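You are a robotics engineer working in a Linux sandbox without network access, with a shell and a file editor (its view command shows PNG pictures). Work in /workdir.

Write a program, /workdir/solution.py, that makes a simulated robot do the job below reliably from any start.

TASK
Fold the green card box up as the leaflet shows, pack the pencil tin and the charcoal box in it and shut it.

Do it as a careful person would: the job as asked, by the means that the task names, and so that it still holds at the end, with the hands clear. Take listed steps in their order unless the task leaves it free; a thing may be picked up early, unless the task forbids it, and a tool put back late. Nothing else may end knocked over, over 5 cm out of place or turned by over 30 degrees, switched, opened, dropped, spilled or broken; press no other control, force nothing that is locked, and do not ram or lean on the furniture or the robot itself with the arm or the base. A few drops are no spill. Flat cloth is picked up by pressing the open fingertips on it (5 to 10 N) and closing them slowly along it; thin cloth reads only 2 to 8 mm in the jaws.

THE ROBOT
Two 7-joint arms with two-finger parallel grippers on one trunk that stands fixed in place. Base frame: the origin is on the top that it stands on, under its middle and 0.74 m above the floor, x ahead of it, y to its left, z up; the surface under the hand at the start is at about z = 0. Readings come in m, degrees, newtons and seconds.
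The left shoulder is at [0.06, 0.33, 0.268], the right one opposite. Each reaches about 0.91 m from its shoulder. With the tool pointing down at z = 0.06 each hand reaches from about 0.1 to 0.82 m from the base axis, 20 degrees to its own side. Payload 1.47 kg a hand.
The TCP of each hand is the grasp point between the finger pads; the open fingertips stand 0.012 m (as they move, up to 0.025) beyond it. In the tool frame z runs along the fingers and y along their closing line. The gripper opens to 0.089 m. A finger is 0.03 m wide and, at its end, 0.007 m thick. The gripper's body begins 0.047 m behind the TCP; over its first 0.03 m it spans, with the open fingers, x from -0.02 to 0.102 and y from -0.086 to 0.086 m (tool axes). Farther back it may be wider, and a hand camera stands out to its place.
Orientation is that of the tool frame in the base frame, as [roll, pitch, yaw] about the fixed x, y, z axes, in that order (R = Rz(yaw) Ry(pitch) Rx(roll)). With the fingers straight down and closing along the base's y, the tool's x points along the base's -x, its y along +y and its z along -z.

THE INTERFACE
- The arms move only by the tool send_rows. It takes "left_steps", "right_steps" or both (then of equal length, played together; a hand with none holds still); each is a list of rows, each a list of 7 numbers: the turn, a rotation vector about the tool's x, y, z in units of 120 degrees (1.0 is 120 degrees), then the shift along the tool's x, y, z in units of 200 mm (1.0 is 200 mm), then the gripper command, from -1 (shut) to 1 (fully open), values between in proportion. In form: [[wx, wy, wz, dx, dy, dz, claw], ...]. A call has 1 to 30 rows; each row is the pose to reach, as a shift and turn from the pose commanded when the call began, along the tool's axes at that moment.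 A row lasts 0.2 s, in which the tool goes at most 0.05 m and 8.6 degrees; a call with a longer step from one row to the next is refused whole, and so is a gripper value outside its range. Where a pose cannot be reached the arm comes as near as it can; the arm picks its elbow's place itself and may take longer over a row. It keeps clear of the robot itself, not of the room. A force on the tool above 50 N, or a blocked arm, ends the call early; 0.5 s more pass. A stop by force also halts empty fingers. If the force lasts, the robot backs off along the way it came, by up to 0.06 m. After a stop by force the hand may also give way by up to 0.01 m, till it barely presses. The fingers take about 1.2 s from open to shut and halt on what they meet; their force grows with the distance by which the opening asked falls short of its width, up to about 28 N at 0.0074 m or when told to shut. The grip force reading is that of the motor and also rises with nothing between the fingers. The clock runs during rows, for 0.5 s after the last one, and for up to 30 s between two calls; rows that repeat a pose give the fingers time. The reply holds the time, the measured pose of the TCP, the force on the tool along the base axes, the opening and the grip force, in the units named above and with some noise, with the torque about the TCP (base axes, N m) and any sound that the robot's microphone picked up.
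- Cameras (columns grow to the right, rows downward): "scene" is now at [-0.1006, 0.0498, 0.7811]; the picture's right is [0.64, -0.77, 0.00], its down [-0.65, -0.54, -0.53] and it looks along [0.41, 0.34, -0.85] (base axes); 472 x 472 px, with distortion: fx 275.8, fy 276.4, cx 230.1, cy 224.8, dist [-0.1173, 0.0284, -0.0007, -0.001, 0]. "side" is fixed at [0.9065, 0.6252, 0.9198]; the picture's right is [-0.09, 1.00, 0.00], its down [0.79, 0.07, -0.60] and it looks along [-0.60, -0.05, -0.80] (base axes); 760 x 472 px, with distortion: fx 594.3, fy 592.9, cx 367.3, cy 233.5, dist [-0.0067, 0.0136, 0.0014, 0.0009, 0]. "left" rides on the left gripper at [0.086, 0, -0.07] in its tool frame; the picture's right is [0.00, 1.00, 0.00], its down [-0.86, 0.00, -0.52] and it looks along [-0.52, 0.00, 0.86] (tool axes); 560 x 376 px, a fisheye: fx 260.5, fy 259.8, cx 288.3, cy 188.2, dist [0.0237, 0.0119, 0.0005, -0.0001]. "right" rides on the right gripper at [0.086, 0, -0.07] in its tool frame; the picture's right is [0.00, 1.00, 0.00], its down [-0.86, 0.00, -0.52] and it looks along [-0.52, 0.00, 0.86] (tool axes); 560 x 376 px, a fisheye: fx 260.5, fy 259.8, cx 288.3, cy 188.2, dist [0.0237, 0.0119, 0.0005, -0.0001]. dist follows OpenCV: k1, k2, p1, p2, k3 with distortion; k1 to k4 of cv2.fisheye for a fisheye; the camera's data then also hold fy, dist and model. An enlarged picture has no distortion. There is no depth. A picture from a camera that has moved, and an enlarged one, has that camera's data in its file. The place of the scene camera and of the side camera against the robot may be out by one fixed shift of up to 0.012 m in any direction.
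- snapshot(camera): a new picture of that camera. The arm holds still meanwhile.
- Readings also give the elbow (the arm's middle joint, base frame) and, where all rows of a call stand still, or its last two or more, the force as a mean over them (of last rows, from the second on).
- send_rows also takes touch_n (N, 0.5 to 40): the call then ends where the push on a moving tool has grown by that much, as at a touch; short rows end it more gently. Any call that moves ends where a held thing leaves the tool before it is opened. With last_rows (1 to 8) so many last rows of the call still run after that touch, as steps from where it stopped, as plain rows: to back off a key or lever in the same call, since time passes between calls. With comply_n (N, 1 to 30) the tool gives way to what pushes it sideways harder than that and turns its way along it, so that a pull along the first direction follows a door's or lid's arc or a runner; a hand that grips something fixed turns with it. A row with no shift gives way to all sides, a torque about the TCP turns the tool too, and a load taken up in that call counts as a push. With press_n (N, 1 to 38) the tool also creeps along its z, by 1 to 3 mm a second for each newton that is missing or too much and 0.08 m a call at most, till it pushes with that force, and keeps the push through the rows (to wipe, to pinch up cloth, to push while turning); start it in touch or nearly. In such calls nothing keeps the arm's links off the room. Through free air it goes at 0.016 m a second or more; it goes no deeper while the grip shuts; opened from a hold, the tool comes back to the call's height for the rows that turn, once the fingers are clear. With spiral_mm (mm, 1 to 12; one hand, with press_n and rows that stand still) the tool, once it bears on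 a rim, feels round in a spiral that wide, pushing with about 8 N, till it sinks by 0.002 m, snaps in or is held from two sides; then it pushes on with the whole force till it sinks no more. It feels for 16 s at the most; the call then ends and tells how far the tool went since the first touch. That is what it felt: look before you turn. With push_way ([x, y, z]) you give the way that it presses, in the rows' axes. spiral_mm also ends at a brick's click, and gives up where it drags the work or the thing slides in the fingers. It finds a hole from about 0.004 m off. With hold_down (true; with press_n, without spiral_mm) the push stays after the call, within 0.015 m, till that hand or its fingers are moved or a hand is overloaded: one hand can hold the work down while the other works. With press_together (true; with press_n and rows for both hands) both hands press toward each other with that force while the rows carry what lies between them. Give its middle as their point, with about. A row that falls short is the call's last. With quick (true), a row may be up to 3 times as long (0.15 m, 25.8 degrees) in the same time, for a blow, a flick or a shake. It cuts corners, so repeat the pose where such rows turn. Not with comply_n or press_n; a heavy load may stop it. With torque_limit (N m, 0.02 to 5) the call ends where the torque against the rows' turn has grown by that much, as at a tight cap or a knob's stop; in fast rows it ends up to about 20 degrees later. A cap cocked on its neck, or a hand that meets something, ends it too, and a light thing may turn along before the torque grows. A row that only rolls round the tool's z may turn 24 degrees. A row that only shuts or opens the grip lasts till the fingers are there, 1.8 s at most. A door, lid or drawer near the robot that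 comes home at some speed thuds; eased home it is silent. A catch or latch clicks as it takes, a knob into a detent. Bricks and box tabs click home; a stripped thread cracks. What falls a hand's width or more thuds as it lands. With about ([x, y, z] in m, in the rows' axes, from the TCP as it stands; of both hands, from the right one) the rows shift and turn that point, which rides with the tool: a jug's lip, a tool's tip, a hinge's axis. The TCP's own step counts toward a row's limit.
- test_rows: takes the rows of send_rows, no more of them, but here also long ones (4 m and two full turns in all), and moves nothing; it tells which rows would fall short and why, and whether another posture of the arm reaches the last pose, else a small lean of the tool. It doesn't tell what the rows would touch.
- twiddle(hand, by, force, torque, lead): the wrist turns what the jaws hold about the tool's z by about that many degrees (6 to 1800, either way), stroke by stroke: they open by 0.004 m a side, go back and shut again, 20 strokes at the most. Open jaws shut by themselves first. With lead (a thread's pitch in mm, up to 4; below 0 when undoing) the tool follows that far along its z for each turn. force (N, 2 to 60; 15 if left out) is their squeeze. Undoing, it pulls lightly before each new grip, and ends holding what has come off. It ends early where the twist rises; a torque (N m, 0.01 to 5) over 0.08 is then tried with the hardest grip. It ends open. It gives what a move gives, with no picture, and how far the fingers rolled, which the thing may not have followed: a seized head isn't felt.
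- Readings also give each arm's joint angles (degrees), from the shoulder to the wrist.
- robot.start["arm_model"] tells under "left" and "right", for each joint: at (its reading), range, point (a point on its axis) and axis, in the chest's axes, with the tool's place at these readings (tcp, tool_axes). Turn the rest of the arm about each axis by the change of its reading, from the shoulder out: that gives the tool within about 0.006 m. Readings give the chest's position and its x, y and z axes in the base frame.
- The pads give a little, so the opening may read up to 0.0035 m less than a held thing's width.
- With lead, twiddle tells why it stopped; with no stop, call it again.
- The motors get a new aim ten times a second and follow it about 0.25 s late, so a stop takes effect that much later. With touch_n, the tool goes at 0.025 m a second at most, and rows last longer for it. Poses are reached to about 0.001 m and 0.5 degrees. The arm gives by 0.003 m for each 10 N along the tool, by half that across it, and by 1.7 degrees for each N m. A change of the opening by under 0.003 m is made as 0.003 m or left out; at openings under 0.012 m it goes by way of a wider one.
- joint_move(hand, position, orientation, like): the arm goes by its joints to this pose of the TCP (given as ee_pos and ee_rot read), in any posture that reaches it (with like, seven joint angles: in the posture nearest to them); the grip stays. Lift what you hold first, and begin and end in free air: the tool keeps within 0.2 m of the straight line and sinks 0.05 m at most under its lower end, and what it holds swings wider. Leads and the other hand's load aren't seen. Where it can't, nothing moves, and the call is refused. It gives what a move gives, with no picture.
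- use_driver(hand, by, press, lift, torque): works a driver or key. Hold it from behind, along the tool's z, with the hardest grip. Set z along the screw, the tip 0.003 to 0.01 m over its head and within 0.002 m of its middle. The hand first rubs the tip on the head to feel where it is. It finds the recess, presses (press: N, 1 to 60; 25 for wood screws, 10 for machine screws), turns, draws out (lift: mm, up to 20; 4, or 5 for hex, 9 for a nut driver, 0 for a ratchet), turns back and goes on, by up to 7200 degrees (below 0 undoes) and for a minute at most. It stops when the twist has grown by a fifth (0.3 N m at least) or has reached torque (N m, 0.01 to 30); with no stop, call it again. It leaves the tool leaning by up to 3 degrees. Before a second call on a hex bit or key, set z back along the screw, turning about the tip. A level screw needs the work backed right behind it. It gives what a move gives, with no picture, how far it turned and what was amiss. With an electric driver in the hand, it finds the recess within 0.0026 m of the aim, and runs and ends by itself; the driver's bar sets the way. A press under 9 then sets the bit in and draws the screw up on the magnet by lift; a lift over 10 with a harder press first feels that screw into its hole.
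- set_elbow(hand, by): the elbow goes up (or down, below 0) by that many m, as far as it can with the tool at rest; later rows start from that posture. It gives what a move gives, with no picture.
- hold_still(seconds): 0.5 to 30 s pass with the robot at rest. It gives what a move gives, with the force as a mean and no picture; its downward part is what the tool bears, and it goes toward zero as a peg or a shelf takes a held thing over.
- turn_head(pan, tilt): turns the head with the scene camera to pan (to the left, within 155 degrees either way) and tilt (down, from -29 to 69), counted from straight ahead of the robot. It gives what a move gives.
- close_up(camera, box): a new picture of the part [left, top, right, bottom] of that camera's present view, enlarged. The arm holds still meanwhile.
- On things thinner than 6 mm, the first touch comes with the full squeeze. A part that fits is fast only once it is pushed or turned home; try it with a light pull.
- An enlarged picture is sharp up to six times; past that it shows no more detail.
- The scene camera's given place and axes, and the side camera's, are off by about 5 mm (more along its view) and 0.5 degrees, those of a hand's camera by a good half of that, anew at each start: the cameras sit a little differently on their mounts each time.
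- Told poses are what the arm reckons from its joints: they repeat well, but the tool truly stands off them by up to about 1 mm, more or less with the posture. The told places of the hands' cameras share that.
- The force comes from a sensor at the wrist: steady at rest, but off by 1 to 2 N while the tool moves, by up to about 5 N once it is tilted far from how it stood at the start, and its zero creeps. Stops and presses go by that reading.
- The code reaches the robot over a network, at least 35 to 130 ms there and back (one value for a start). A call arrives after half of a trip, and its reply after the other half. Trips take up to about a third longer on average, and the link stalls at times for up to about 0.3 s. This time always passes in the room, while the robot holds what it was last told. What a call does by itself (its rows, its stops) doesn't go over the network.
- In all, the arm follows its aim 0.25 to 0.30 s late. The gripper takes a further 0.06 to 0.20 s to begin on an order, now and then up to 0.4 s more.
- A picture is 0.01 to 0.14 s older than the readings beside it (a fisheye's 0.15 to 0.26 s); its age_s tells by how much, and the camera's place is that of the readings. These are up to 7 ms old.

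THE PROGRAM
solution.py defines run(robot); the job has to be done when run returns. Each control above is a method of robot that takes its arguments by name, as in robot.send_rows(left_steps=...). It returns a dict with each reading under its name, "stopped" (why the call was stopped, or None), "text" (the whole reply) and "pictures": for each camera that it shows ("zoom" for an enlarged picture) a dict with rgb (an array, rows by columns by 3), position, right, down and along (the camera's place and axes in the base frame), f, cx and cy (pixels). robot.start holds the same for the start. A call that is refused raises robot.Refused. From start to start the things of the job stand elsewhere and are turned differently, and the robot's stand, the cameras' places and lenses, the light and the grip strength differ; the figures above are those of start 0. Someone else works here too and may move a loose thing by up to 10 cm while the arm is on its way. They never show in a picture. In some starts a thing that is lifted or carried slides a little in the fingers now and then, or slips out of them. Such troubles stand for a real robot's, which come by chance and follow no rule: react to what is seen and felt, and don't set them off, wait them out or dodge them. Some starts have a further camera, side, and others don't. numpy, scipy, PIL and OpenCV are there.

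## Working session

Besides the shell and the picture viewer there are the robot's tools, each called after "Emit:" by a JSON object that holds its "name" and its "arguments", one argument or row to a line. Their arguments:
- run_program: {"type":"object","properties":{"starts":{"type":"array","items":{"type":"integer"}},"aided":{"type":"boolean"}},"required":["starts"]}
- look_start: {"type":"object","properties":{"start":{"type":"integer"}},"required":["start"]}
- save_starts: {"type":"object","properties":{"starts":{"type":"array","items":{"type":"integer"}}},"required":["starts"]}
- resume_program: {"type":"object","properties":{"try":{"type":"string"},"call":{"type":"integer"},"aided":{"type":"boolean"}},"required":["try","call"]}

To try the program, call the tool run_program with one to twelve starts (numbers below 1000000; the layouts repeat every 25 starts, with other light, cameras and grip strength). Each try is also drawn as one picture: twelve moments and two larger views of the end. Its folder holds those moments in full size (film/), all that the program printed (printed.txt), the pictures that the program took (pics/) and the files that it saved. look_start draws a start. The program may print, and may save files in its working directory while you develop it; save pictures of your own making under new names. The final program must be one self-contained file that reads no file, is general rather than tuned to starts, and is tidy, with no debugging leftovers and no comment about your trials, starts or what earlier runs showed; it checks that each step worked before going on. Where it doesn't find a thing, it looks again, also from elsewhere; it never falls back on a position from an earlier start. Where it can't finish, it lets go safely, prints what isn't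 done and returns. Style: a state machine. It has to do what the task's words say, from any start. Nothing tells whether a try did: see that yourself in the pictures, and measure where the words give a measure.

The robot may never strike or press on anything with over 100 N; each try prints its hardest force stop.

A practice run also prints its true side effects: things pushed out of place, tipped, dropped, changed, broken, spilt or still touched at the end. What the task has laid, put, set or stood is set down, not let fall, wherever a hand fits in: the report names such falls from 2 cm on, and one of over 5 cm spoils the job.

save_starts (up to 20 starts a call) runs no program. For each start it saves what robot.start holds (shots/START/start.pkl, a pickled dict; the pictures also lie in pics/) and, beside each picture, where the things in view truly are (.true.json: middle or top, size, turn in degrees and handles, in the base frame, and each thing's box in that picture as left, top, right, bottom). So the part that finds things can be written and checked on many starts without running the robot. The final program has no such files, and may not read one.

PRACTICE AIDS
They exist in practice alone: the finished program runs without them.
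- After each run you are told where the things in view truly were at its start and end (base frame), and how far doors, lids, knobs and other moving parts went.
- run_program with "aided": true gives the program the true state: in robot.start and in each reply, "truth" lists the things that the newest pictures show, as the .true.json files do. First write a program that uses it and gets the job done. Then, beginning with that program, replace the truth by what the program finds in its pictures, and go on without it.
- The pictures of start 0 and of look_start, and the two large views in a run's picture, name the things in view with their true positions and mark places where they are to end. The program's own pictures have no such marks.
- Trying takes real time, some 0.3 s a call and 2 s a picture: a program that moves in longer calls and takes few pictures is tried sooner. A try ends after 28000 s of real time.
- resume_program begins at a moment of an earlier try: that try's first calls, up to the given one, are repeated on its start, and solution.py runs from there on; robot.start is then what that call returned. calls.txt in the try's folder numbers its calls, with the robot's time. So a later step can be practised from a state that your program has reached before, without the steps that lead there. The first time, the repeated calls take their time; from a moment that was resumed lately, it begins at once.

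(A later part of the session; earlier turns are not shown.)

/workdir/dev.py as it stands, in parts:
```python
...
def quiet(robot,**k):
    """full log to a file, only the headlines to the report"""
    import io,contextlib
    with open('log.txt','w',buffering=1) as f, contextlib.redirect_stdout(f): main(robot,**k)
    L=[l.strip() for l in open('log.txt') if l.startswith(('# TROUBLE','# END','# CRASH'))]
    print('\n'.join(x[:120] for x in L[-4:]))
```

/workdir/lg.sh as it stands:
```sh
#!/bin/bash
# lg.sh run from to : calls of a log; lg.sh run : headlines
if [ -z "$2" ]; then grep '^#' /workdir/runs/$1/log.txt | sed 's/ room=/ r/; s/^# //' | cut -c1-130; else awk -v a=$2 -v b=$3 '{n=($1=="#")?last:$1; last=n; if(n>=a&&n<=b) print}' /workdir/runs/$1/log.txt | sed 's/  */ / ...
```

Emit:
{"name": "resume_program", "arguments": {
  "try": "082_start125",
  "call": 265,
  "aided": true
}}

```text
start 125: the program ran to its end; ended at 498 s after 43 calls; force stops 0; side effects: kit box is still touched; picture: runs/085_start125/film.png
truly, at the start (base frame, m): green card box middle [0.383, 0.464, 0.002], turned 139.0 degrees; pencil tin middle [0.565, 0.709, 0.009], turned -103.0 degrees; green card box inside top [0.381, 0.463, 0.003], turned 139.0 degrees; charcoal box middle [0.085, 0.18, 0.009], turned 90.0 degrees; green card box front wall middle [0.453, 0.544, 0.002], turned to -0.0 degrees (shut 90.0, open 0.0); green card box wall top middle [0.471, 0.565, 0.002], turned to -0.0 degrees (shut 90.0, open 0.0); green card box left side middle [0.466, 0.39, 0.002], turned to 0.0 degrees (shut 90.0, open 0.0); green card box left front ear middle [0.537, 0.471, 0.002], turned to -0.0 degrees (shut 90.0, open 0.0); green card box leaflet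 middle [0.55, 0.288, 0.133], turned -133.0 degrees; green card box inner wall middle [0.489, 0.585, 0.002], turned to 0.0 degrees (shut 90.0, open 0.0); green card box right side middle [0.299, 0.537, 0.002], turned to 0.0 degrees (shut 90.0, open 0.0); green card box right front ear middle [0.37, 0.618, 0.002], turned to -0.0 degrees (shut 90.0, open 0.0); green card box back wall middle [0.312, 0.384, 0.002], turned to -0.0 degrees (shut 90.0, open 0.0); green card box left back ear middle [0.396, 0.311, 0.002], turned to 0.0 degrees (shut 90.0, open 0.0); green card box right back ear middle [0.229, 0.458, 0.002], turned to 0.0 degrees (shut 90.0, open 0.0); green card box lid middle [0.246, 0.308, 0.002], turned to 0.0 degrees (shut 90.0, open 0.0)
truly, at the end (base frame, m): green card box middle [0.368, 0.498, 0.001], turned 139.0 degrees; pencil tin middle [0.565, 0.709, 0.009], turned -103.0 degrees; green card box inside top [0.367, 0.496, 0.003], turned 139.0 degrees; charcoal box middle [0.085, 0.18, 0.009], turned 90.0 degrees; green card box back wall middle [0.299, 0.417, 0.002], turned to 0.4 degrees (shut 90.0, open 0.0); green card box right back ear middle [0.273, 0.478, 0.026], turned to 92.9 degrees (shut 90.0, open 0.0); green card box left back ear middle [0.363, 0.4, 0.026], turned to 91.9 degrees (shut 90.0, open 0.0); green card box right side middle [0.302, 0.554, 0.026], turned to 89.9 degrees (shut 90.0, open 0.0); green card box left side middle [0.434, 0.441, 0.026], turned to 89.5 degrees (shut 90.0, open 0.0); green card box lid middle [0.233, 0.34, 0.002], turned to -0.5 degrees (shut 90.0, open 0.0); green card box wall top middle [0.419, 0.557, 0.051], turned to 84.1 degrees (shut 90.0, open 0.0); green card box inner wall middle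 [0.417, 0.554, 0.027], turned to 95.0 degrees (shut 90.0, open 0.0); green card box front wall middle [0.421, 0.56, 0.026], turned to 89.4 degrees (shut 90.0, open 0.0); green card box right front ear middle [0.376, 0.594, 0.026], turned to 89.6 degrees (shut 90.0, open 0.0); green card box left front ear middle [0.463, 0.52, 0.026], turned to 89.6 degrees (shut 90.0, open 0.0); green card box right lid wing middle [0.154, 0.404, 0.002], turned to 0.1 degrees (shut 90.0, open 0.0)
truly, parts that move: green card box front wall turns from 90 (shut) to 0 (open) degrees: -0 at the start, -0.1 to 90.6 on the way, 89.4 at the end; green card box wall top turns from 90 (shut) to 0 (open) degrees: -0 at the start, -0 to 97.5 on the way, 84.1 at the end; green card box left side turns from 90 (shut) to 0 (open) degrees: 0 at the start, 0 to 146 on the way, 89.5 at the end; green card box left front ear turns from 90 (shut) to 0 (open) degrees: -0 at the start, -27.5 to 153.8 on the way, 89.6 at the end; green card box inner wall turns from 90 (shut) to 0 (open) degrees: 0 at the start, 0 to 109.2 on the way, 95 at the end; green card box right side turns from 90 (shut) to 0 (open) degrees: 0 at the start, 0 to 150.4 on the way, 89.9 at the end; green card box right front ear turns from 90 (shut) to 0 (open) degrees: -0 at the start, -43.1 to 157.4 on the way, 89.6 at the end; green card box back wall turns from 90 (shut) to 0 (open) degrees: -0 at the start, -0.2 to 0.5 on the way, 0.4 at the end
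# END missing ['right wing', 'left wing', 'flap', 'back wall', 'pencil tin', 'charcoal box', 'lid'] t=498 calls=308 wall
```

```bash
cd /workdir; ./lg.sh 085_start125 283 308 150 | grep -v "snap\|trk\|ERR\|travel" | cut -c1-130; cat > solution.py <<'EOF'
import sys; sys.path.insert(0,'/workdir'); import dev
def hook(job): job.hands.berth=0.012; job.failures=0
def run(robot): dev.quiet(robot,resume='/workdir/runs/082_start125/job_317.pkl',until='front wall',tries=3,hook=hook)
EOF
```

```text
 283 t=438 land<front_wall:1659 l tip=[-0.6 -176.5 3.] F=[0. 0.1 0.1] w=39.9 O=[-2 1 26] 
 284 t=441 lift_end<front_wall:1773 l tip=[-0.1 -147. 38.7] F=[-0.1 -8.9 4.3] w=41.4 O=[-2 4 26] IW=17 WT=28
 285 t=442 lift_end<front_wall:1774 l tip=[0.4 -171.6 3.3] F=[-0.4 -0. 1.] w=39.9 O=[-2 4 26] IW=2 WT=7
 286 t=447 lift_end<front_wall:1775 l tip=[-0.7 -124.9 68.1] F=[-0.7 -2.7 0.8] w=40.3 O=[-2 4 26] FW=27 IW=15 WT=27
 287 t=453 front_wall:1792 l tip=[0.1 -63.8 46.7] F=[-0.4 -2.6 1.4] w=40.3 O=[-2 4 26] FW=87 IW=4 WT=14
 288 t=455 front_wall:1792 l tip=[0.1 -63.8 46.7] F=[-0.5 -2.6 1.8] w=40.3 O=[-2 4 26] 
 289 t=458 front_wall:1793 l tip=[0.2 -40.1 55.4] F=[2. -1.2 7.3] w=40.7 O=[-2 4 26] FW=91 IW=13 LFE=93 WT=69
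 290 t=467 hold front_wall:1794 l tip=[-0.1 -38.9 54.5] F=[1.4 -0.5 6.] w=40.3 O=[-2 4 26] IW=11 WT=74
 291 t=470 front_wall:1795 l tip=[0.2 -156.9 67.5] F=[-0.5 0.3 0.5] w=54.3 O=[-2 4 26] FW=41 IW=3 LFE=90 WT=37
 292 t=473 front_wall:1800 l tip=[-0.1 -60.4 43.7] F=[-0.6 -1.3 1.9] w=54.3 O=[-2 4 26] FW=91 IW=10 LFE=93 WT=69
 293 t=477 front_wall:1801 l tip=[-0.4 -65.3 19.1] F=[0.1 1.9 2.5] w=33.1 O=[-2 4 26] FW=89 IW=43 LFE=91 LS=90 RFE=90 WT=97 STOP r
 294 t=477 front_wall:1801 l tip=[-0.4 -67.4 17.3] F=[0.3 1.8 3.7] w=33.1 O=[-2 3 26] IW=47
 295 t=479 front_wall:1802 l tip=[-0.5 -71.5 6.8] F=[-0.7 5.2 8.7] w=29.3 O=[-2 3 26] IW=62 LFE=90
 296 t=480 front_wall:1804 l tip=[-0.1 -77.6 8.1] F=[0.6 2.7 8.5] w=9.1 O=[0 0 24] IW=109 WT=71
 297 t=481 front_wall:1805 l tip=[-0.1 -77.6 8.1] F=[0.5 0.4 4.3] w=9.1 O=[-1 2 26] 
 298 t=483 front_wall:1809 l tip=[-0. -80.3 6.7] F=[0.1 -0.1 0.1] w=32.3 O=[-1 2 26] IW=101 WT=78
 299 t=484 front_wall:1810 l tip=[-0.1 -80. 84.2] F=[-0.1 -0.2 0.3] w=32.3 O=[-1 2 26] 
 300 t=486 front_wall:1813 l tip=[0.4 -74.2 58.7] F=[-0.2 0.1 0.2] w=0.0 O=[-1 2 26] 
 301 t=487 front_wall:1814 l tip=[0.4 -74.8 52.6] F=[-0.4 -0. 0.5] w=0.0 O=[-1 2 26] IW=98 WT=81 !!heard click, click
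 302 t=492 front_wall:1815 l tip=[-0.1 -76.3 51.9] F=[1.4 5.6 16.2] w=0.0 O=[-1 2 27] IW=95 WT=84
 303 t=493 front_wall:1816 l tip=[0.1 -74.6 78.2] F=[-0.5 0.1 -0.1] w=0.0 O=[-1 2 27] 
# OK front wall 90 true 89
# END missing ['right wing', 'left wing', 'flap', 'back wall', 'pencil tin', 'charcoal box', 'lid'] t=498 calls=308 wall=444 cpu=4
```

Emit:
{"name": "resume_program", "arguments": {
  "try": "082_start125",
  "call": 317,
  "aided": true
}}

```text
start 125: the program ran to its end; ended at 595 s after 41 calls; force stops 0; side effects: kit box is still touched; picture: runs/086_start125/film.png
truly, at the start (base frame, m): green card box middle [0.383, 0.464, 0.002], turned 139.0 degrees; pencil tin middle [0.565, 0.709, 0.009], turned -103.0 degrees; green card box inside top [0.381, 0.463, 0.003], turned 139.0 degrees; charcoal box middle [0.085, 0.18, 0.009], turned 90.0 degrees; green card box front wall middle [0.453, 0.544, 0.002], turned to -0.0 degrees (shut 90.0, open 0.0); green card box wall top middle [0.471, 0.565, 0.002], turned to -0.0 degrees (shut 90.0, open 0.0); green card box left side middle [0.466, 0.39, 0.002], turned to 0.0 degrees (shut 90.0, open 0.0); green card box left front ear middle [0.537, 0.471, 0.002], turned to -0.0 degrees (shut 90.0, open 0.0); green card box leaflet middle [0.55, 0.288, 0.133], turned -133.0 degrees; green card box inner wall middle [0.489, 0.585, 0.002], turned to 0.0 degrees (shut 90.0, open 0.0); green card box right side middle [0.299, 0.537, 0.002], turned to 0.0 degrees (shut 90.0, open 0.0); green card box right front ear middle [0.37, 0.618, 0.002], turned to -0.0 degrees (shut 90.0, open 0.0); green card box back wall middle [0.312, 0.384, 0.002], turned to -0.0 degrees (shut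 90.0, open 0.0); green card box left back ear middle [0.396, 0.311, 0.002], turned to 0.0 degrees (shut 90.0, open 0.0); green card box right back ear middle [0.229, 0.458, 0.002], turned to 0.0 degrees (shut 90.0, open 0.0); green card box lid middle [0.246, 0.308, 0.002], turned to 0.0 degrees (shut 90.0, open 0.0)
truly, at the end (base frame, m): green card box middle [0.367, 0.496, 0.001], turned 139.0 degrees; pencil tin middle [0.565, 0.709, 0.009], turned -103.0 degrees; green card box inside top [0.366, 0.494, 0.003], turned 139.0 degrees; charcoal box middle [0.085, 0.18, 0.009], turned 90.0 degrees; green card box back wall middle [0.297, 0.415, 0.002], turned to 0.3 degrees (shut 90.0, open 0.0); green card box right back ear middle [0.272, 0.476, 0.026], turned to 92.9 degrees (shut 90.0, open 0.0); green card box left back ear middle [0.361, 0.398, 0.026], turned to 91.8 degrees (shut 90.0, open 0.0); green card box right side middle [0.301, 0.552, 0.026], turned to 90.1 degrees (shut 90.0, open 0.0); green card box wall top middle [0.418, 0.555, 0.051], turned to 87.7 degrees (shut 90.0, open 0.0); green card box left side middle [0.433, 0.439, 0.026], turned to 89.1 degrees (shut 90.0, open 0.0); green card box inner wall middle [0.415, 0.552, 0.027], turned to 91.5 degrees (shut 90.0, open 0.0); green card box front wall middle [0.42, 0.558, 0.026], turned to 89.4 degrees (shut 90.0, open 0.0); green card box left front ear middle [0.461, 0.518, 0.027], turned to 89.6 degrees (shut 90.0, open 0.0); green card box lid middle [0.232, 0.338, 0.002], turned to -0.3 degrees (shut 90.0, open 0.0); green card box right front ear middle [0.374, 0.592, 0.026], turned to 89.6 degrees (shut 90.0, open 0.0); green card box right lid wing middle [0.153, 0.401, 0.002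], turned to 0.1 degrees (shut 90.0, open 0.0)
truly, parts that move: green card box front wall turns from 90 (shut) to 0 (open) degrees: -0 at the start, -0.1 to 90.1 on the way, 89.4 at the end; green card box wall top turns from 90 (shut) to 0 (open) degrees: -0 at the start, -0 to 112.9 on the way, 87.7 at the end; green card box left side turns from 90 (shut) to 0 (open) degrees: 0 at the start, 0 to 90.1 on the way, 89.1 at the end; green card box left front ear turns from 90 (shut) to 0 (open) degrees: -0 at the start, -0 to 113.6 on the way, 89.6 at the end; green card box inner wall turns from 90 (shut) to 0 (open) degrees: 0 at the start, 0 to 108.7 on the way, 91.5 at the end; green card box right side turns from 90 (shut) to 0 (open) degrees: 0 at the start, 0 to 90.3 on the way, 90.1 at the end; green card box right front ear turns from 90 (shut) to 0 (open) degrees: -0 at the start, -0 to 113.7 on the way, 89.6 at the end; green card box back wall turns from 90 (shut) to 0 (open) degrees: -0 at the start, -0 to 0.3 on the way, 0.3 at the end
# END missing ['right wing', 'left wing', 'flap', 'back wall', 'pencil tin', 'charcoal box', 'lid'] t=594 calls=358 wall
```

```bash
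cd /workdir; ./lg.sh 086_start125 330 358 150 | grep -v "snap\|trk\|ERR\|travel" | cut -c1-130 | head -16; cat /tmp/fakes.txt; for n in 0 1 2 6 7 8 9 10 11 12 13 14 15 16 17 18 19 20 21 22 24 5; do [ /tmp/f$n.txt -nt src_ctx12 ] && echo "== $n $(grep -c '^# [0-9]' /tmp/f$n.txt)" $(grep -E '^# (TROUBLE|CRASH|END|AUDIT)' /tmp/f$n.txt | cut -c1-90); done
```

```text
 330 t=529 approach<front_wall:1607 l tip=[-0.6 -107.3 103.2] F=[-0.3 0.1 0.] w=69.5 O=[-1 -1 25] 
 331 t=532 front_wall:1791 l tip=[-0.6 -122. 24.8] F=[-0.3 0.1 0.4] w=39.5 O=[-1 -1 25] 
 332 t=539 front_wall:1792 l tip=[-1.1 -68.7 51.7] F=[-0.2 -4. 8.1] w=41.0 O=[-1 0 25] FW=79 IW=1 WT=54
 333 t=540 front_wall:1793 l tip=[-0.7 -53.5 72.4] F=[-0.3 -0.8 0.8] w=39.9 O=[-2 0 26] FW=65 IW=3 WT=71 STOP row 3 (left hand): t
 334 t=543 front_wall:1793 l tip=[-0.2 -38.9 53.5] F=[1.4 -0.7 4.7] w=39.9 O=[-1 0 26] FW=68 IW=8 LS=90 WT=98
 335 t=552 hold front_wall:1794 l tip=[-0.3 -38.8 53.5] F=[1.4 -0.5 4.7] w=39.9 O=[-1 0 26] 
 336 t=554 front_wall:1795 l tip=[-0. -157.9 67.8] F=[-0.7 0.3 0.2] w=54.3 el=48 O=[-2 1 26] FW=43 IW=4 LS=87 WT=64
 337 t=559 front_wall:1800 l tip=[0. -62.1 44.2] F=[0.1 -2. 2.] w=54.3 el=51 O=[-2 0 26] FW=84 IW=5 WT=79
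 338 t=562 front_wall:1801 l tip=[-0.6 -66.4 18.7] F=[0.1 0.2 1.6] w=32.3 O=[-1 0 26] FW=88 IW=45 LS=90 RFE=90 RS=90 WT=98 STOP ro
 339 t=563 front_wall:1801 l tip=[-0.3 -67.5 17.9] F=[-0.8 2. 3.9] w=31.9 O=[-2 0 26] IW=47
 340 t=564 front_wall:1802 l tip=[0.2 -70.9 7.] F=[0.4 4.6 7.4] w=28.9 O=[-1 0 26] IW=62
 341 t=565 front_wall:1804 l tip=[0.2 -72.9 7.2] F=[-1. 2.6 3.7] w=18.2 O=[0 -5 23] IW=90 WT=78
 342 t=567 front_wall:1805 l tip=[-0. -77.5 7.9] F=[-1.4 -2.5 1.9] w=9.1 O=[-1 0 25] FW=90 IW=109 WT=72
 343 t=568 front_wall:1809 l tip=[-0. -80. 6.3] F=[-0.2 0.1 0.3] w=31.9 O=[-1 0 25] IW=98 LS=89 WT=81 !!heard click, click
 344 t=569 front_wall:1810 l tip=[0.7 -79.8 84.5] F=[-0.3 0.2 0.2] w=31.9 O=[-1 0 25] 
 345 t=571 front_wall:1813 l tip=[0.2 -74.4 59.7] F=[-0.2 0.2 0.3] w=0.0 O=[-1 0 26] 
== 0 22 # AUDIT 14 follow:921 right side right ewall -2 [-431. 254. 305.] # END missing [] t=760 calls=517 wall=58 cpu=57
== 1 31 # AUDIT 169 hold:1624 right side right lim -6 [ 5. 49. 23.] # AUDIT 170 hold:1626 right side right lim -10 [ 5. 49. 15.] # AUDIT 171 hold:1631 right side right lim -10 [ 5. 49. 15.] # AUDIT 188 fold:1719 right side left lim -1 [ 69. -35. 36.] # AUDIT 191 release:1645 left back ear right lim -2 [ 8. 44. 32.] # AUDIT 230 ear:1739 left back ear left robot -3 [-70. 124. 10.] # AUDIT 232 ear:1741 left back ear left robot 0 [-46. 96. 10.] # AUDIT 480 fold:1719 right wing left lim 2 [ 74. 255. 30.] # END missing [] t=980 calls=690 wall=300 cpu=293
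== 2 19 # END missing [] t=603 calls=427 wall=40 cpu=40
== 6 20 # END missing [] t=661 calls=466 wall=85 cpu=83
== 7 21 # AUDIT 399 back_wall:1837 back wall right hleaf -1 [ 0. 128. 31.] # END missing [] t=700 calls=483 wall=54 cpu=52
== 8 22 # END missing [] t=697 calls=487 wall=95 cpu=93
== 9 21 # END missing [] t=691 calls=497 wall=106 cpu=104
== 10 18 # END missing [] t=559 calls=389 wall=68 cpu=66
== 11 23 # END missing [] t=695 calls=486 wall=49 cpu=47
== 12 21 # AUDIT 449 lift:833 lid right arms 2 [ -0. 15. 133.] # AUDIT 450 lift:833 lid left arms 2 [ -0. -125. 106.] # AUDIT 453 lift:833 lid left arms 2 [ -0. -125. 106.] # AUDIT 454 lift:833 lid right arms 2 [ -0. 15. 133.] # END missing [] t=675 calls=454 wall=76 cpu=74
== 13 24 # END missing [] t=800 calls=549 wall=124 cpu=117
== 14 24 # END missing [] t=778 calls=541 wall=145 cpu=137
== 15 22 # TROUBLE at 404 in pack: the right arm finds no clear way # END missing [] t=707 calls=493 wall=140 cpu=133
== 16 23 # END missing [] t=741 calls=513 wall=101 cpu=92
== 17 15
== 18 10
```

```bash
cd /workdir; cp sol.py solution.py; python -c "import ast;ast.parse(open('solution.py').read())"; wc -l solution.py
```

```text
2258 solution.py
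```

Emit:
{"name": "run_program", "arguments": {
  "starts": [1000,1002,1007]
}}

```text
start 1000: the program ran to its end; ended at 1275 s after 743 calls; force stops 0; side effects: none; picture: runs/087_start1000/film.png
truly, at the start (base frame, m): green card box middle [0.383, 0.464, 0.002], turned 139.0 degrees; pencil tin middle [0.565, 0.709, 0.009], turned -103.0 degrees; green card box inside top [0.381, 0.463, 0.003], turned 139.0 degrees; charcoal box middle [0.085, 0.18, 0.009], turned 90.0 degrees; green card box front wall middle [0.453, 0.544, 0.002], turned to -0.0 degrees (shut 90.0, open 0.0); green card box wall top middle [0.471, 0.565, 0.002], turned to -0.0 degrees (shut 90.0, open 0.0); green card box left front ear middle [0.537, 0.471, 0.002], turned to -0.0 degrees (shut 90.0, open 0.0); green card box inner wall middle [0.489, 0.585, 0.002], turned to 0.0 degrees (shut 90.0, open 0.0); green card box left side middle [0.466, 0.39, 0.002], turned to 0.0 degrees (shut 90.0, open 0.0); green card box leaflet middle [0.55, 0.288, 0.133], turned -133.0 degrees; green card box right front ear middle [0.37, 0.618, 0.002], turned to -0.0 degrees (shut 90.0, open 0.0); green card box right side middle [0.299, 0.537, 0.002], turned to 0.0 degrees (shut 90.0, open 0.0); green card box back wall middle [0.312, 0.384, 0.002], turned to -0.0 degrees (shut 90.0, open 0.0); green card box left back ear middle [0.396, 0.311, 0.002], turned to 0.0 degrees (shut 90.0, open 0.0); green card box right back ear middle [0.229, 0.458, 0.002], turned to 0.0 degrees (shut 90.0, open 0.0); green card box left lid wing middle [0.319, 0.239, 0.002], turned to 0.0 degrees (shut 90.0, open 0.0)
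truly, at the end (base frame, m): green card box middle [0.357, 0.51, 0.002], turned 153.0 degrees; pencil tin middle [0.368, 0.531, 0.012], turned -27.0 degrees; green card box inside top [0.357, 0.508, 0.003], turned 153.0 degrees; charcoal box middle [0.338, 0.474, 0.012], turned 153.0 degrees; green card box wall top middle [0.394, 0.579, 0.051], turned to 82.0 degrees (shut 90.0, open 0.0); green card box lid middle [0.354, 0.504, 0.047], turned to 94.4 degrees (shut 90.0, open 0.0); green card box front wall middle [0.395, 0.582, 0.026], turned to 89.5 degrees (shut 90.0, open 0.0); green card box inner wall middle [0.392, 0.576, 0.027], turned to 97.1 degrees (shut 90.0, open 0.0); green card box lid flap middle [0.39, 0.572, 0.024], turned to 85.4 degrees (shut 90.0, open 0.0); green card box left front ear middle [0.444, 0.553, 0.026], turned to 89.6 degrees (shut 90.0, open 0.0); green card box right front ear middle [0.343, 0.606, 0.026], turned to 89.6 degrees (shut 90.0, open 0.0); green card box back wall middle [0.319, 0.436, 0.026], turned to 87.9 degrees (shut 90.0, open 0.0); green card box left back ear middle [0.374, 0.413, 0.026], turned to 91.2 degrees (shut 90.0, open 0.0); green card box right back ear middle [0.269, 0.468, 0.026], turned to 90.3 degrees (shut 90.0, open 0.0); green card box left lid wing middle [0.428, 0.468, 0.028], turned to 91.8 degrees (shut 90.0, open 0.0); green card box right lid wing middle [0.283, 0.543, 0.028], turned to 92.0 degrees (shut 90.0, open 0.0)
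truly, parts that move: green card box front wall turns from 90 (shut) to 0 (open) degrees: -0 at the start, -0.1 to 90.6 on the way, 89.5 at the end; green card box wall top turns from 90 (shut) to 0 (open) degrees: -0 at the start, -0 to 97.5 on the way, 82 at the end; green card box left front ear turns from 90 (shut) to 0 (open) degrees: -0 at the start, -27.9 to 159.7 on the way, 89.6 at the end; green card box inner wall turns from 90 (shut) to 0 (open) degrees: 0 at the start, 0 to 109.7 on the way, 97.1 at the end; green card box left side turns from 90 (shut) to 0 (open) degrees: 0 at the start, 0 to 146.7 on the way, 88.9 at the end; green card box right front ear turns from 90 (shut) to 0 (open) degrees: -0 at the start, -43.3 to 157.7 on the way, 89.6 at the end; green card box right side turns from 90 (shut) to 0 (open) degrees: 0 at the start, 0 to 150.5 on the way, 89.7 at the end; green card box back wall turns from 90 (shut) to 0 (open) degrees: -0 at the start, -1.9 to 90.6 on the way, 87.9 at the end
Trouble: the left arm was stopped: stopped in row 8 (left hand): the held thing left the tool; the commanded pose is now the measured one.
The box is folded, packed and shut.

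start 1002: the program ran to its end; ended at 910 s after 538 calls; force stops 0; side effects: none; picture: runs/087_start1002/film.png
truly, at the start (base frame, m): green card box middle [0.345, 0.404, 0.002], turned 107.0 degrees; pencil tin middle [0.608, 0.625, 0.009], turned -2.0 degrees; green card box inside top [0.343, 0.404, 0.003], turned 107.0 degrees; charcoal box middle [0.135, 0.136, 0.009], turned -134.0 degrees; green card box leaflet middle [0.568, 0.146, 0.133], turned -118.0 degrees; green card box right back ear middle [0.211, 0.479, 0.002], turned to 0.0 degrees (shut 90.0, open 0.0); green card box right side middle [0.312, 0.51, 0.002], turned to 0.0 degrees (shut 90.0, open 0.0); green card box right lid wing middle [0.114, 0.438, 0.002], turned to 0.0 degrees (shut 90.0, open 0.0); green card box right front ear middle [0.414, 0.543, 0.002], turned to -0.0 degrees (shut 90.0, open 0.0); green card box left back ear middle [0.277, 0.267, 0.002], turned to 0.0 degrees (shut 90.0, open 0.0); green card box left side middle [0.378, 0.298, 0.002], turned to 0.0 degrees (shut 90.0, open 0.0); green card box back wall middle [0.244, 0.373, 0.002], turned to -0.0 degrees (shut 90.0, open 0.0); green card box left lid wing middle [0.175, 0.245, 0.002], turned to 0.0 degrees (shut 90.0, open 0.0); green card box left front ear middle [0.481, 0.331, 0.002], turned to -0.0 degrees (shut 90.0, open 0.0)
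truly, at the end (base frame, m): green card box middle [0.461, 0.448, 0.002], turned 152.0 degrees; pencil tin middle [0.473, 0.467, 0.012], turned 152.0 degrees; green card box inside top [0.46, 0.447, 0.003], turned 152.0 degrees; charcoal box middle [0.443, 0.412, 0.012], turned 152.0 degrees; green card box wall top middle [0.498, 0.518, 0.051], turned to 81.4 degrees (shut 90.0, open 0.0); green card box lid middle [0.458, 0.443, 0.047], turned to 93.5 degrees (shut 90.0, open 0.0); green card box front wall middle [0.499, 0.52, 0.026], turned to 89.5 degrees (shut 90.0, open 0.0); green card box inner wall middle [0.496, 0.514, 0.027], turned to 97.7 degrees (shut 90.0, open 0.0); green card box left front ear middle [0.549, 0.49, 0.026], turned to 89.6 degrees (shut 90.0, open 0.0); green card box right front ear middle [0.447, 0.544, 0.026], turned to 89.6 degrees (shut 90.0, open 0.0); green card box back wall middle [0.422, 0.376, 0.026], turned to 89.0 degrees (shut 90.0, open 0.0); green card box right back ear middle [0.372, 0.407, 0.026], turned to 90.1 degrees (shut 90.0, open 0.0); green card box left back ear middle [0.476, 0.351, 0.026], turned to 89.5 degrees (shut 90.0, open 0.0); green card box left lid wing middle [0.531, 0.407, 0.028], turned to 94.0 degrees (shut 90.0, open 0.0); green card box right lid wing middle [0.387, 0.483, 0.028], turned to 90.9 degrees (shut 90.0, open 0.0); green card box right side middle [0.385, 0.489, 0.026], turned to 89.7 degrees (shut 90.0, open 0.0)
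truly, parts that move: green card box right back ear turns from 90 (shut) to 0 (open) degrees: 0 at the start, -45.2 to 157.9 on the way, 90.1 at the end; green card box right side turns from 90 (shut) to 0 (open) degrees: 0 at the start, 0 to 151 on the way, 89.7 at the end; green card box right lid wing turns from 90 (shut) to 0 (open) degrees: 0 at the start, 0 to 153.1 on the way, 90.9 at the end; green card box right front ear turns from 90 (shut) to 0 (open) degrees: -0 at the start, -45.2 to 157.2 on the way, 89.6 at the end; green card box left back ear turns from 90 (shut) to 0 (open) degrees: 0 at the start, -30.1 to 155.7 on the way, 89.5 at the end; green card box left side turns from 90 (shut) to 0 (open) degrees: 0 at the start, 0 to 147.3 on the way, 88.8 at the end; green card box back wall turns from 90 (shut) to 0 (open) degrees: -0 at the start, -1.9 to 90.6 on the way, 89 at the end; green card box left lid wing turns from 90 (shut) to 0 (open) degrees: 0 at the start, 0 to 158.5 on the way, 94 at the end
The box is folded, packed and shut.

start 1007: the program ran to its end; ended at 1207 s after 681 calls; force stops 0; side effects: none; picture: runs/087_start1007/film.png
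truly, at the start (base frame, m): green card box middle [0.32, 0.384, 0.002], turned 133.0 degrees; pencil tin middle [0.557, 0.573, 0.009], turned -114.0 degrees; green card box inside top [0.319, 0.383, 0.003], turned 133.0 degrees; charcoal box middle [0.012, 0.135, 0.009], turned 160.0 degrees; green card box front wall middle [0.397, 0.457, 0.002], turned to -0.0 degrees (shut 90.0, open 0.0); green card box wall top middle [0.418, 0.476, 0.002], turned to -0.0 degrees (shut 90.0, open 0.0); green card box right front ear middle [0.322, 0.539, 0.002], turned to -0.0 degrees (shut 90.0, open 0.0); green card box inner wall middle [0.438, 0.495, 0.002], turned to 0.0 degrees (shut 90.0, open 0.0); green card box right side middle [0.244, 0.465, 0.002], turned to 0.0 degrees (shut 90.0, open 0.0); green card box left front ear middle [0.474, 0.377, 0.002], turned to -0.0 degrees (shut 90.0, open 0.0); green card box leaflet middle [0.562, 0.217, 0.133], turned -140.0 degrees; green card box left side middle [0.396, 0.303, 0.002], turned to 0.0 degrees (shut 90.0, open 0.0); green card box back wall middle [0.242, 0.311, 0.002], turned to -0.0 degrees (shut 90.0, open 0.0); green card box right back ear middle [0.167, 0.393, 0.002], turned to 0.0 degrees (shut 90.0, open 0.0); green card box left back ear middle [0.319, 0.231, 0.002], turned to 0.0 degrees (shut 90.0, open 0.0); green card box lid middle [0.169, 0.242, 0.002], turned to 0.0 degrees (shut 90.0, open 0.0)
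truly, at the end (base frame, m): green card box middle [0.413, 0.474, 0.002], turned 149.0 degrees; pencil tin middle [0.427, 0.493, 0.012], turned -32.0 degrees; green card box inside top [0.412, 0.472, 0.003], turned 149.0 degrees; charcoal box middle [0.39, 0.441, 0.012], turned 148.0 degrees; green card box wall top middle [0.454, 0.541, 0.051], turned to 83.1 degrees (shut 90.0, open 0.0); green card box lid middle [0.41, 0.469, 0.047], turned to 93.3 degrees (shut 90.0, open 0.0); green card box front wall middle [0.456, 0.543, 0.026], turned to 89.5 degrees (shut 90.0, open 0.0); green card box inner wall middle [0.452, 0.537, 0.027], turned to 96.0 degrees (shut 90.0, open 0.0); green card box lid flap middle [0.45, 0.534, 0.024], turned to 86.7 degrees (shut 90.0, open 0.0); green card box left front ear middle [0.503, 0.511, 0.026], turned to 89.6 degrees (shut 90.0, open 0.0); green card box right front ear middle [0.405, 0.57, 0.026], turned to 89.6 degrees (shut 90.0, open 0.0); green card box back wall middle [0.37, 0.404, 0.026], turned to 89.2 degrees (shut 90.0, open 0.0); green card box left back ear middle [0.423, 0.376, 0.026], turned to 89.5 degrees (shut 90.0, open 0.0); green card box right back ear middle [0.322, 0.439, 0.026], turned to 92.3 degrees (shut 90.0, open 0.0); green card box left lid wing middle [0.481, 0.428, 0.028], turned to 92.7 degrees (shut 90.0, open 0.0); green card box right lid wing middle [0.342, 0.513, 0.028], turned to 91.9 degrees (shut 90.0, open 0.0)
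truly, parts that move: green card box front wall turns from 90 (shut) to 0 (open) degrees: -0 at the start, -0.1 to 90.6 on the way, 89.5 at the end; green card box wall top turns from 90 (shut) to 0 (open) degrees: -0 at the start, -0 to 97.5 on the way, 83.1 at the end; green card box right front ear turns from 90 (shut) to 0 (open) degrees: -0 at the start, -43.9 to 157 on the way, 89.6 at the end; green card box inner wall turns from 90 (shut) to 0 (open) degrees: 0 at the start, 0 to 109.5 on the way, 96 at the end; green card box right side turns from 90 (shut) to 0 (open) degrees: 0 at the start, 0 to 150.5 on the way, 89.7 at the end; green card box left front ear turns from 90 (shut) to 0 (open) degrees: -0 at the start, -35 to 154.7 on the way, 89.6 at the end; green card box left side turns from 90 (shut) to 0 (open) degrees: 0 at the start, 0 to 148.5 on the way, 89.3 at the end; green card box back wall turns from 90 (shut) to 0 (open) degrees: -0 at the start, -1.9 to 90.6 on the way, 89.2 at the end
Trouble: the left arm was stopped: stopped in row 7 (left hand): the held thing left the tool; the commanded pose is now the measured one.
Trouble: the left arm was stopped: stopped in row 6 (left hand): the held thing left the tool; the commanded pose is now the measured one.
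The box is folded, packed and shut.
```

View /workdir/runs/087_start1007/film.png

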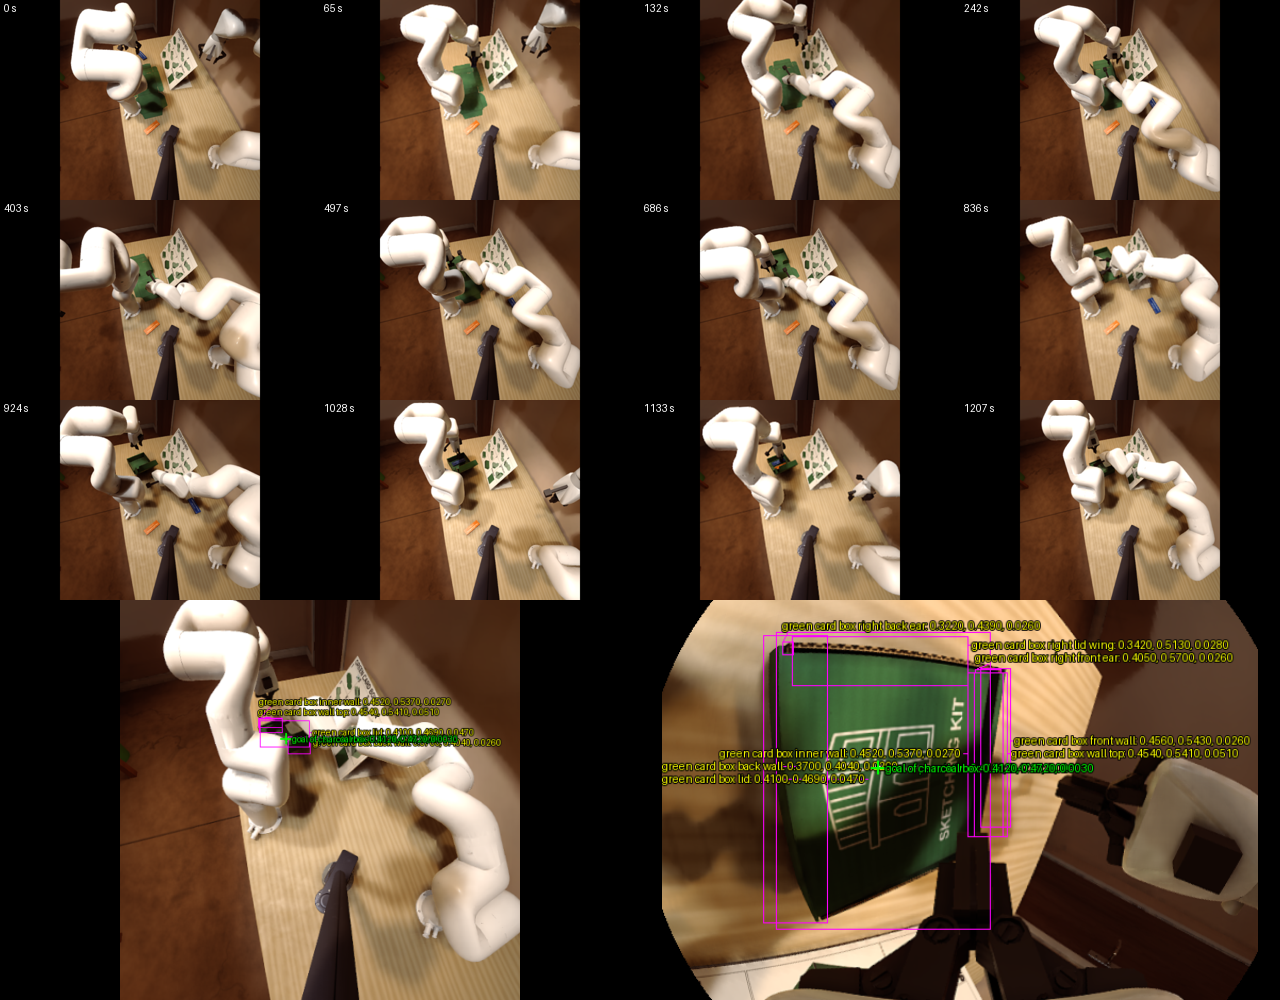

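```bash
cd /workdir; cp solution.py good_087.py; ls runs/087_start1007 | head; cat runs/087_start1007/printed.txt | head; for n in 17 18 19 20 21 22 24 5; do echo "== $n $(grep -c '^# [0-9]' /tmp/f$n.txt)" $(grep -E '^# (TROUBLE|CRASH|END|AUDIT)' /tmp/f$n.txt | cut -c1-90); done; grep -l "left the tool" runs/08[02]*/log.txt runs/07*/log.txt | while read f; do grep "TROUBLE.*left the tool" $f | sed "s#^#$f #" | cut -c1-120; done
```

```text
calls.txt
film
film.png
pics
printed.txt
solution.py
Trouble: the left arm was stopped: stopped in row 7 (left hand): the held thing left the tool; the commanded pose is now the measured one.
Trouble: the left arm was stopped: stopped in row 6 (left hand): the held thing left the tool; the commanded pose is now the measured one.
The box is folded, packed and shut.
== 17 24 # END missing [] t=782 calls=537 wall=149 cpu=127
== 18 20 # END missing [] t=620 calls=433 wall=44 cpu=43
== 19 22 # AUDIT 367 back_wall:1837 back wall right hleaf -3 [ 0. 107. 35.] # AUDIT 369 back_wall:1839 back wall right hleaf -1 [ 0. 100. 40.] # END missing [] t=666 calls=460 wall=61 cpu=48
== 20 20 # END missing [] t=641 calls=444 wall=83 cpu=69
== 21 21 # AUDIT 277 land:1655 right wing left lim -5 [115. 235. 9.] # AUDIT 278 land:1659 right wing left lim -5 [115. 235. 3.] # AUDIT 280 fold:1704 right wing left lim -1 [111. 235. -2.] # END missing [] t=683 calls=464 wall=77 cpu=61
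== 22 18 # END missing [] t=551 calls=383 wall=70 cpu=60
== 24 22 # END missing [] t=704 calls=478 wall=104 cpu=95
== 5 31 # AUDIT 203 land:1655 right side right lim -1 [118. -20. 9.] # AUDIT 204 land:1659 right side right lim -4 [118. -20. -2.] # AUDIT 205 fold:1701 right side right lim -2 [108. -20. -2.] # AUDIT 206 fold:1704 right side right lim -2 [114. -20. -1.] # AUDIT 207 fold:1701 right side right lim -1 [108. -20. -2.] # END missing [] t=787 calls=548 wall=462 cpu=449
runs/072_start13/log.txt # TROUBLE at 780 in pack: the left arm was stopped: stopped in row 15 (left hand): the held thi
runs/072_start4/log.txt # TROUBLE at 36 in clear: the right arm was stopped: stopped in row 1 (right hand): the held thi
runs/073_start109/log.txt # TROUBLE at 675 in pack: the left arm was stopped: stopped in row 7 (left hand): the held thi
runs/073_start109/log.txt # TROUBLE at 690 in pack: the left arm was stopped: stopped in row 3 (left hand): the held thi
```

```bash
cd /workdir; export OMP_NUM_THREADS=1 OPENBLAS_NUM_THREADS=1; for n in 0 1 2 5 6 7 8 9 10 11 12 13 14 15 16 17 18 19 20 21 22 24; do echo $n $(grep '^# [0-9].* crease' /tmp/f$n.txt | sed 's/.*\[\(.*\)\] v. by \(.\).* room=\([0-9-]*\).*/\1:\3/' | sed 's/ /_/g' | awk -F: '$2<17'); done; grep -A12 "crease.*back wall" /tmp/f19.txt | head -3; awk '$1>=362 && $1<=369' /tmp/f19.txt | cut -c1-120
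```

```text
0 left_front_ear:12 front_wall:13
1 left_side:10 right_side:16 right_back_ear:15 right_front_ear:15 left_front_ear:15
2 back_wall:13
5 right_side:13 left_back_ear:13
6 right_back_ear:14 left_back_ear:14 back_wall:11
7 left_side:15 lid:12
8 flap:13 back_wall:13
9 left_back_ear:15 left_front_ear:14 back_wall:16 lid:14
10
11 flap:16
12 right_wing:13 flap:14 lid:13
13 left_side:14 flap:13
14 flap:8
15 flap:16 back_wall:14
16 left_side:16 flap:15
17
18
19 back_wall:16 lid:13
20 left_wing:13 lid:12
21 right_wing:14 flap:15
22 flap:13
24 right_back_ear:15 front_wall:14 flap:11
# 350 t=495 crease  [back wall] v0 by right room=16 at (393,489,150.1)
  351 t=496 send go<travel:932 l tip=[ -0.  -78.2  90. ] F=[0. 0. 0.] w=35.0 
  352 t=496 snap approach<take_wall:1602 
  362 t=506 send back_wall<crease:1830 l tip=[  0.  -84.5  32.3] F=[0. 0. 0.] w=0.0 
  363 t=510 send back_wall<crease:1831 r tip=[ -0. 360.  15.] F=[0. 0. 0.] w=0.0 O=[0 0 0] 
  364 t=511 send back_wall<crease:1833 r tip=[ -0. 268.  15.] F=[0. 0. 0.] w=0.0 O=[0 0 0] 
  365 t=513 send back_wall<crease:1834 l tip=[ -0.  -78.2  30. ] F=[0. 0. 0.] w=0.0 
  366 t=519 send back_wall<crease:1837 r tip=[  0.  142.5  52.5] F=[0. 0. 0.] w=0.0 O=[0 0 0] 
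  367 t=522 send back_wall<crease:1837 r tip=[ 0. 85. 40.] F=[0. 0. 0.] w=0.0 O=[0 0 0] 
  368 t=522 hold back_wall<crease:1838 r tip=[ 0. 85. 40.] F=[0. 0. 0.] w=0.0 O=[0 0 0] 
  369 t=525 send back_wall<crease:1839 r tip=[  0. 260. 120.] F=[0. 0. 0.] w=0.0 O=[0 0 0] 
```

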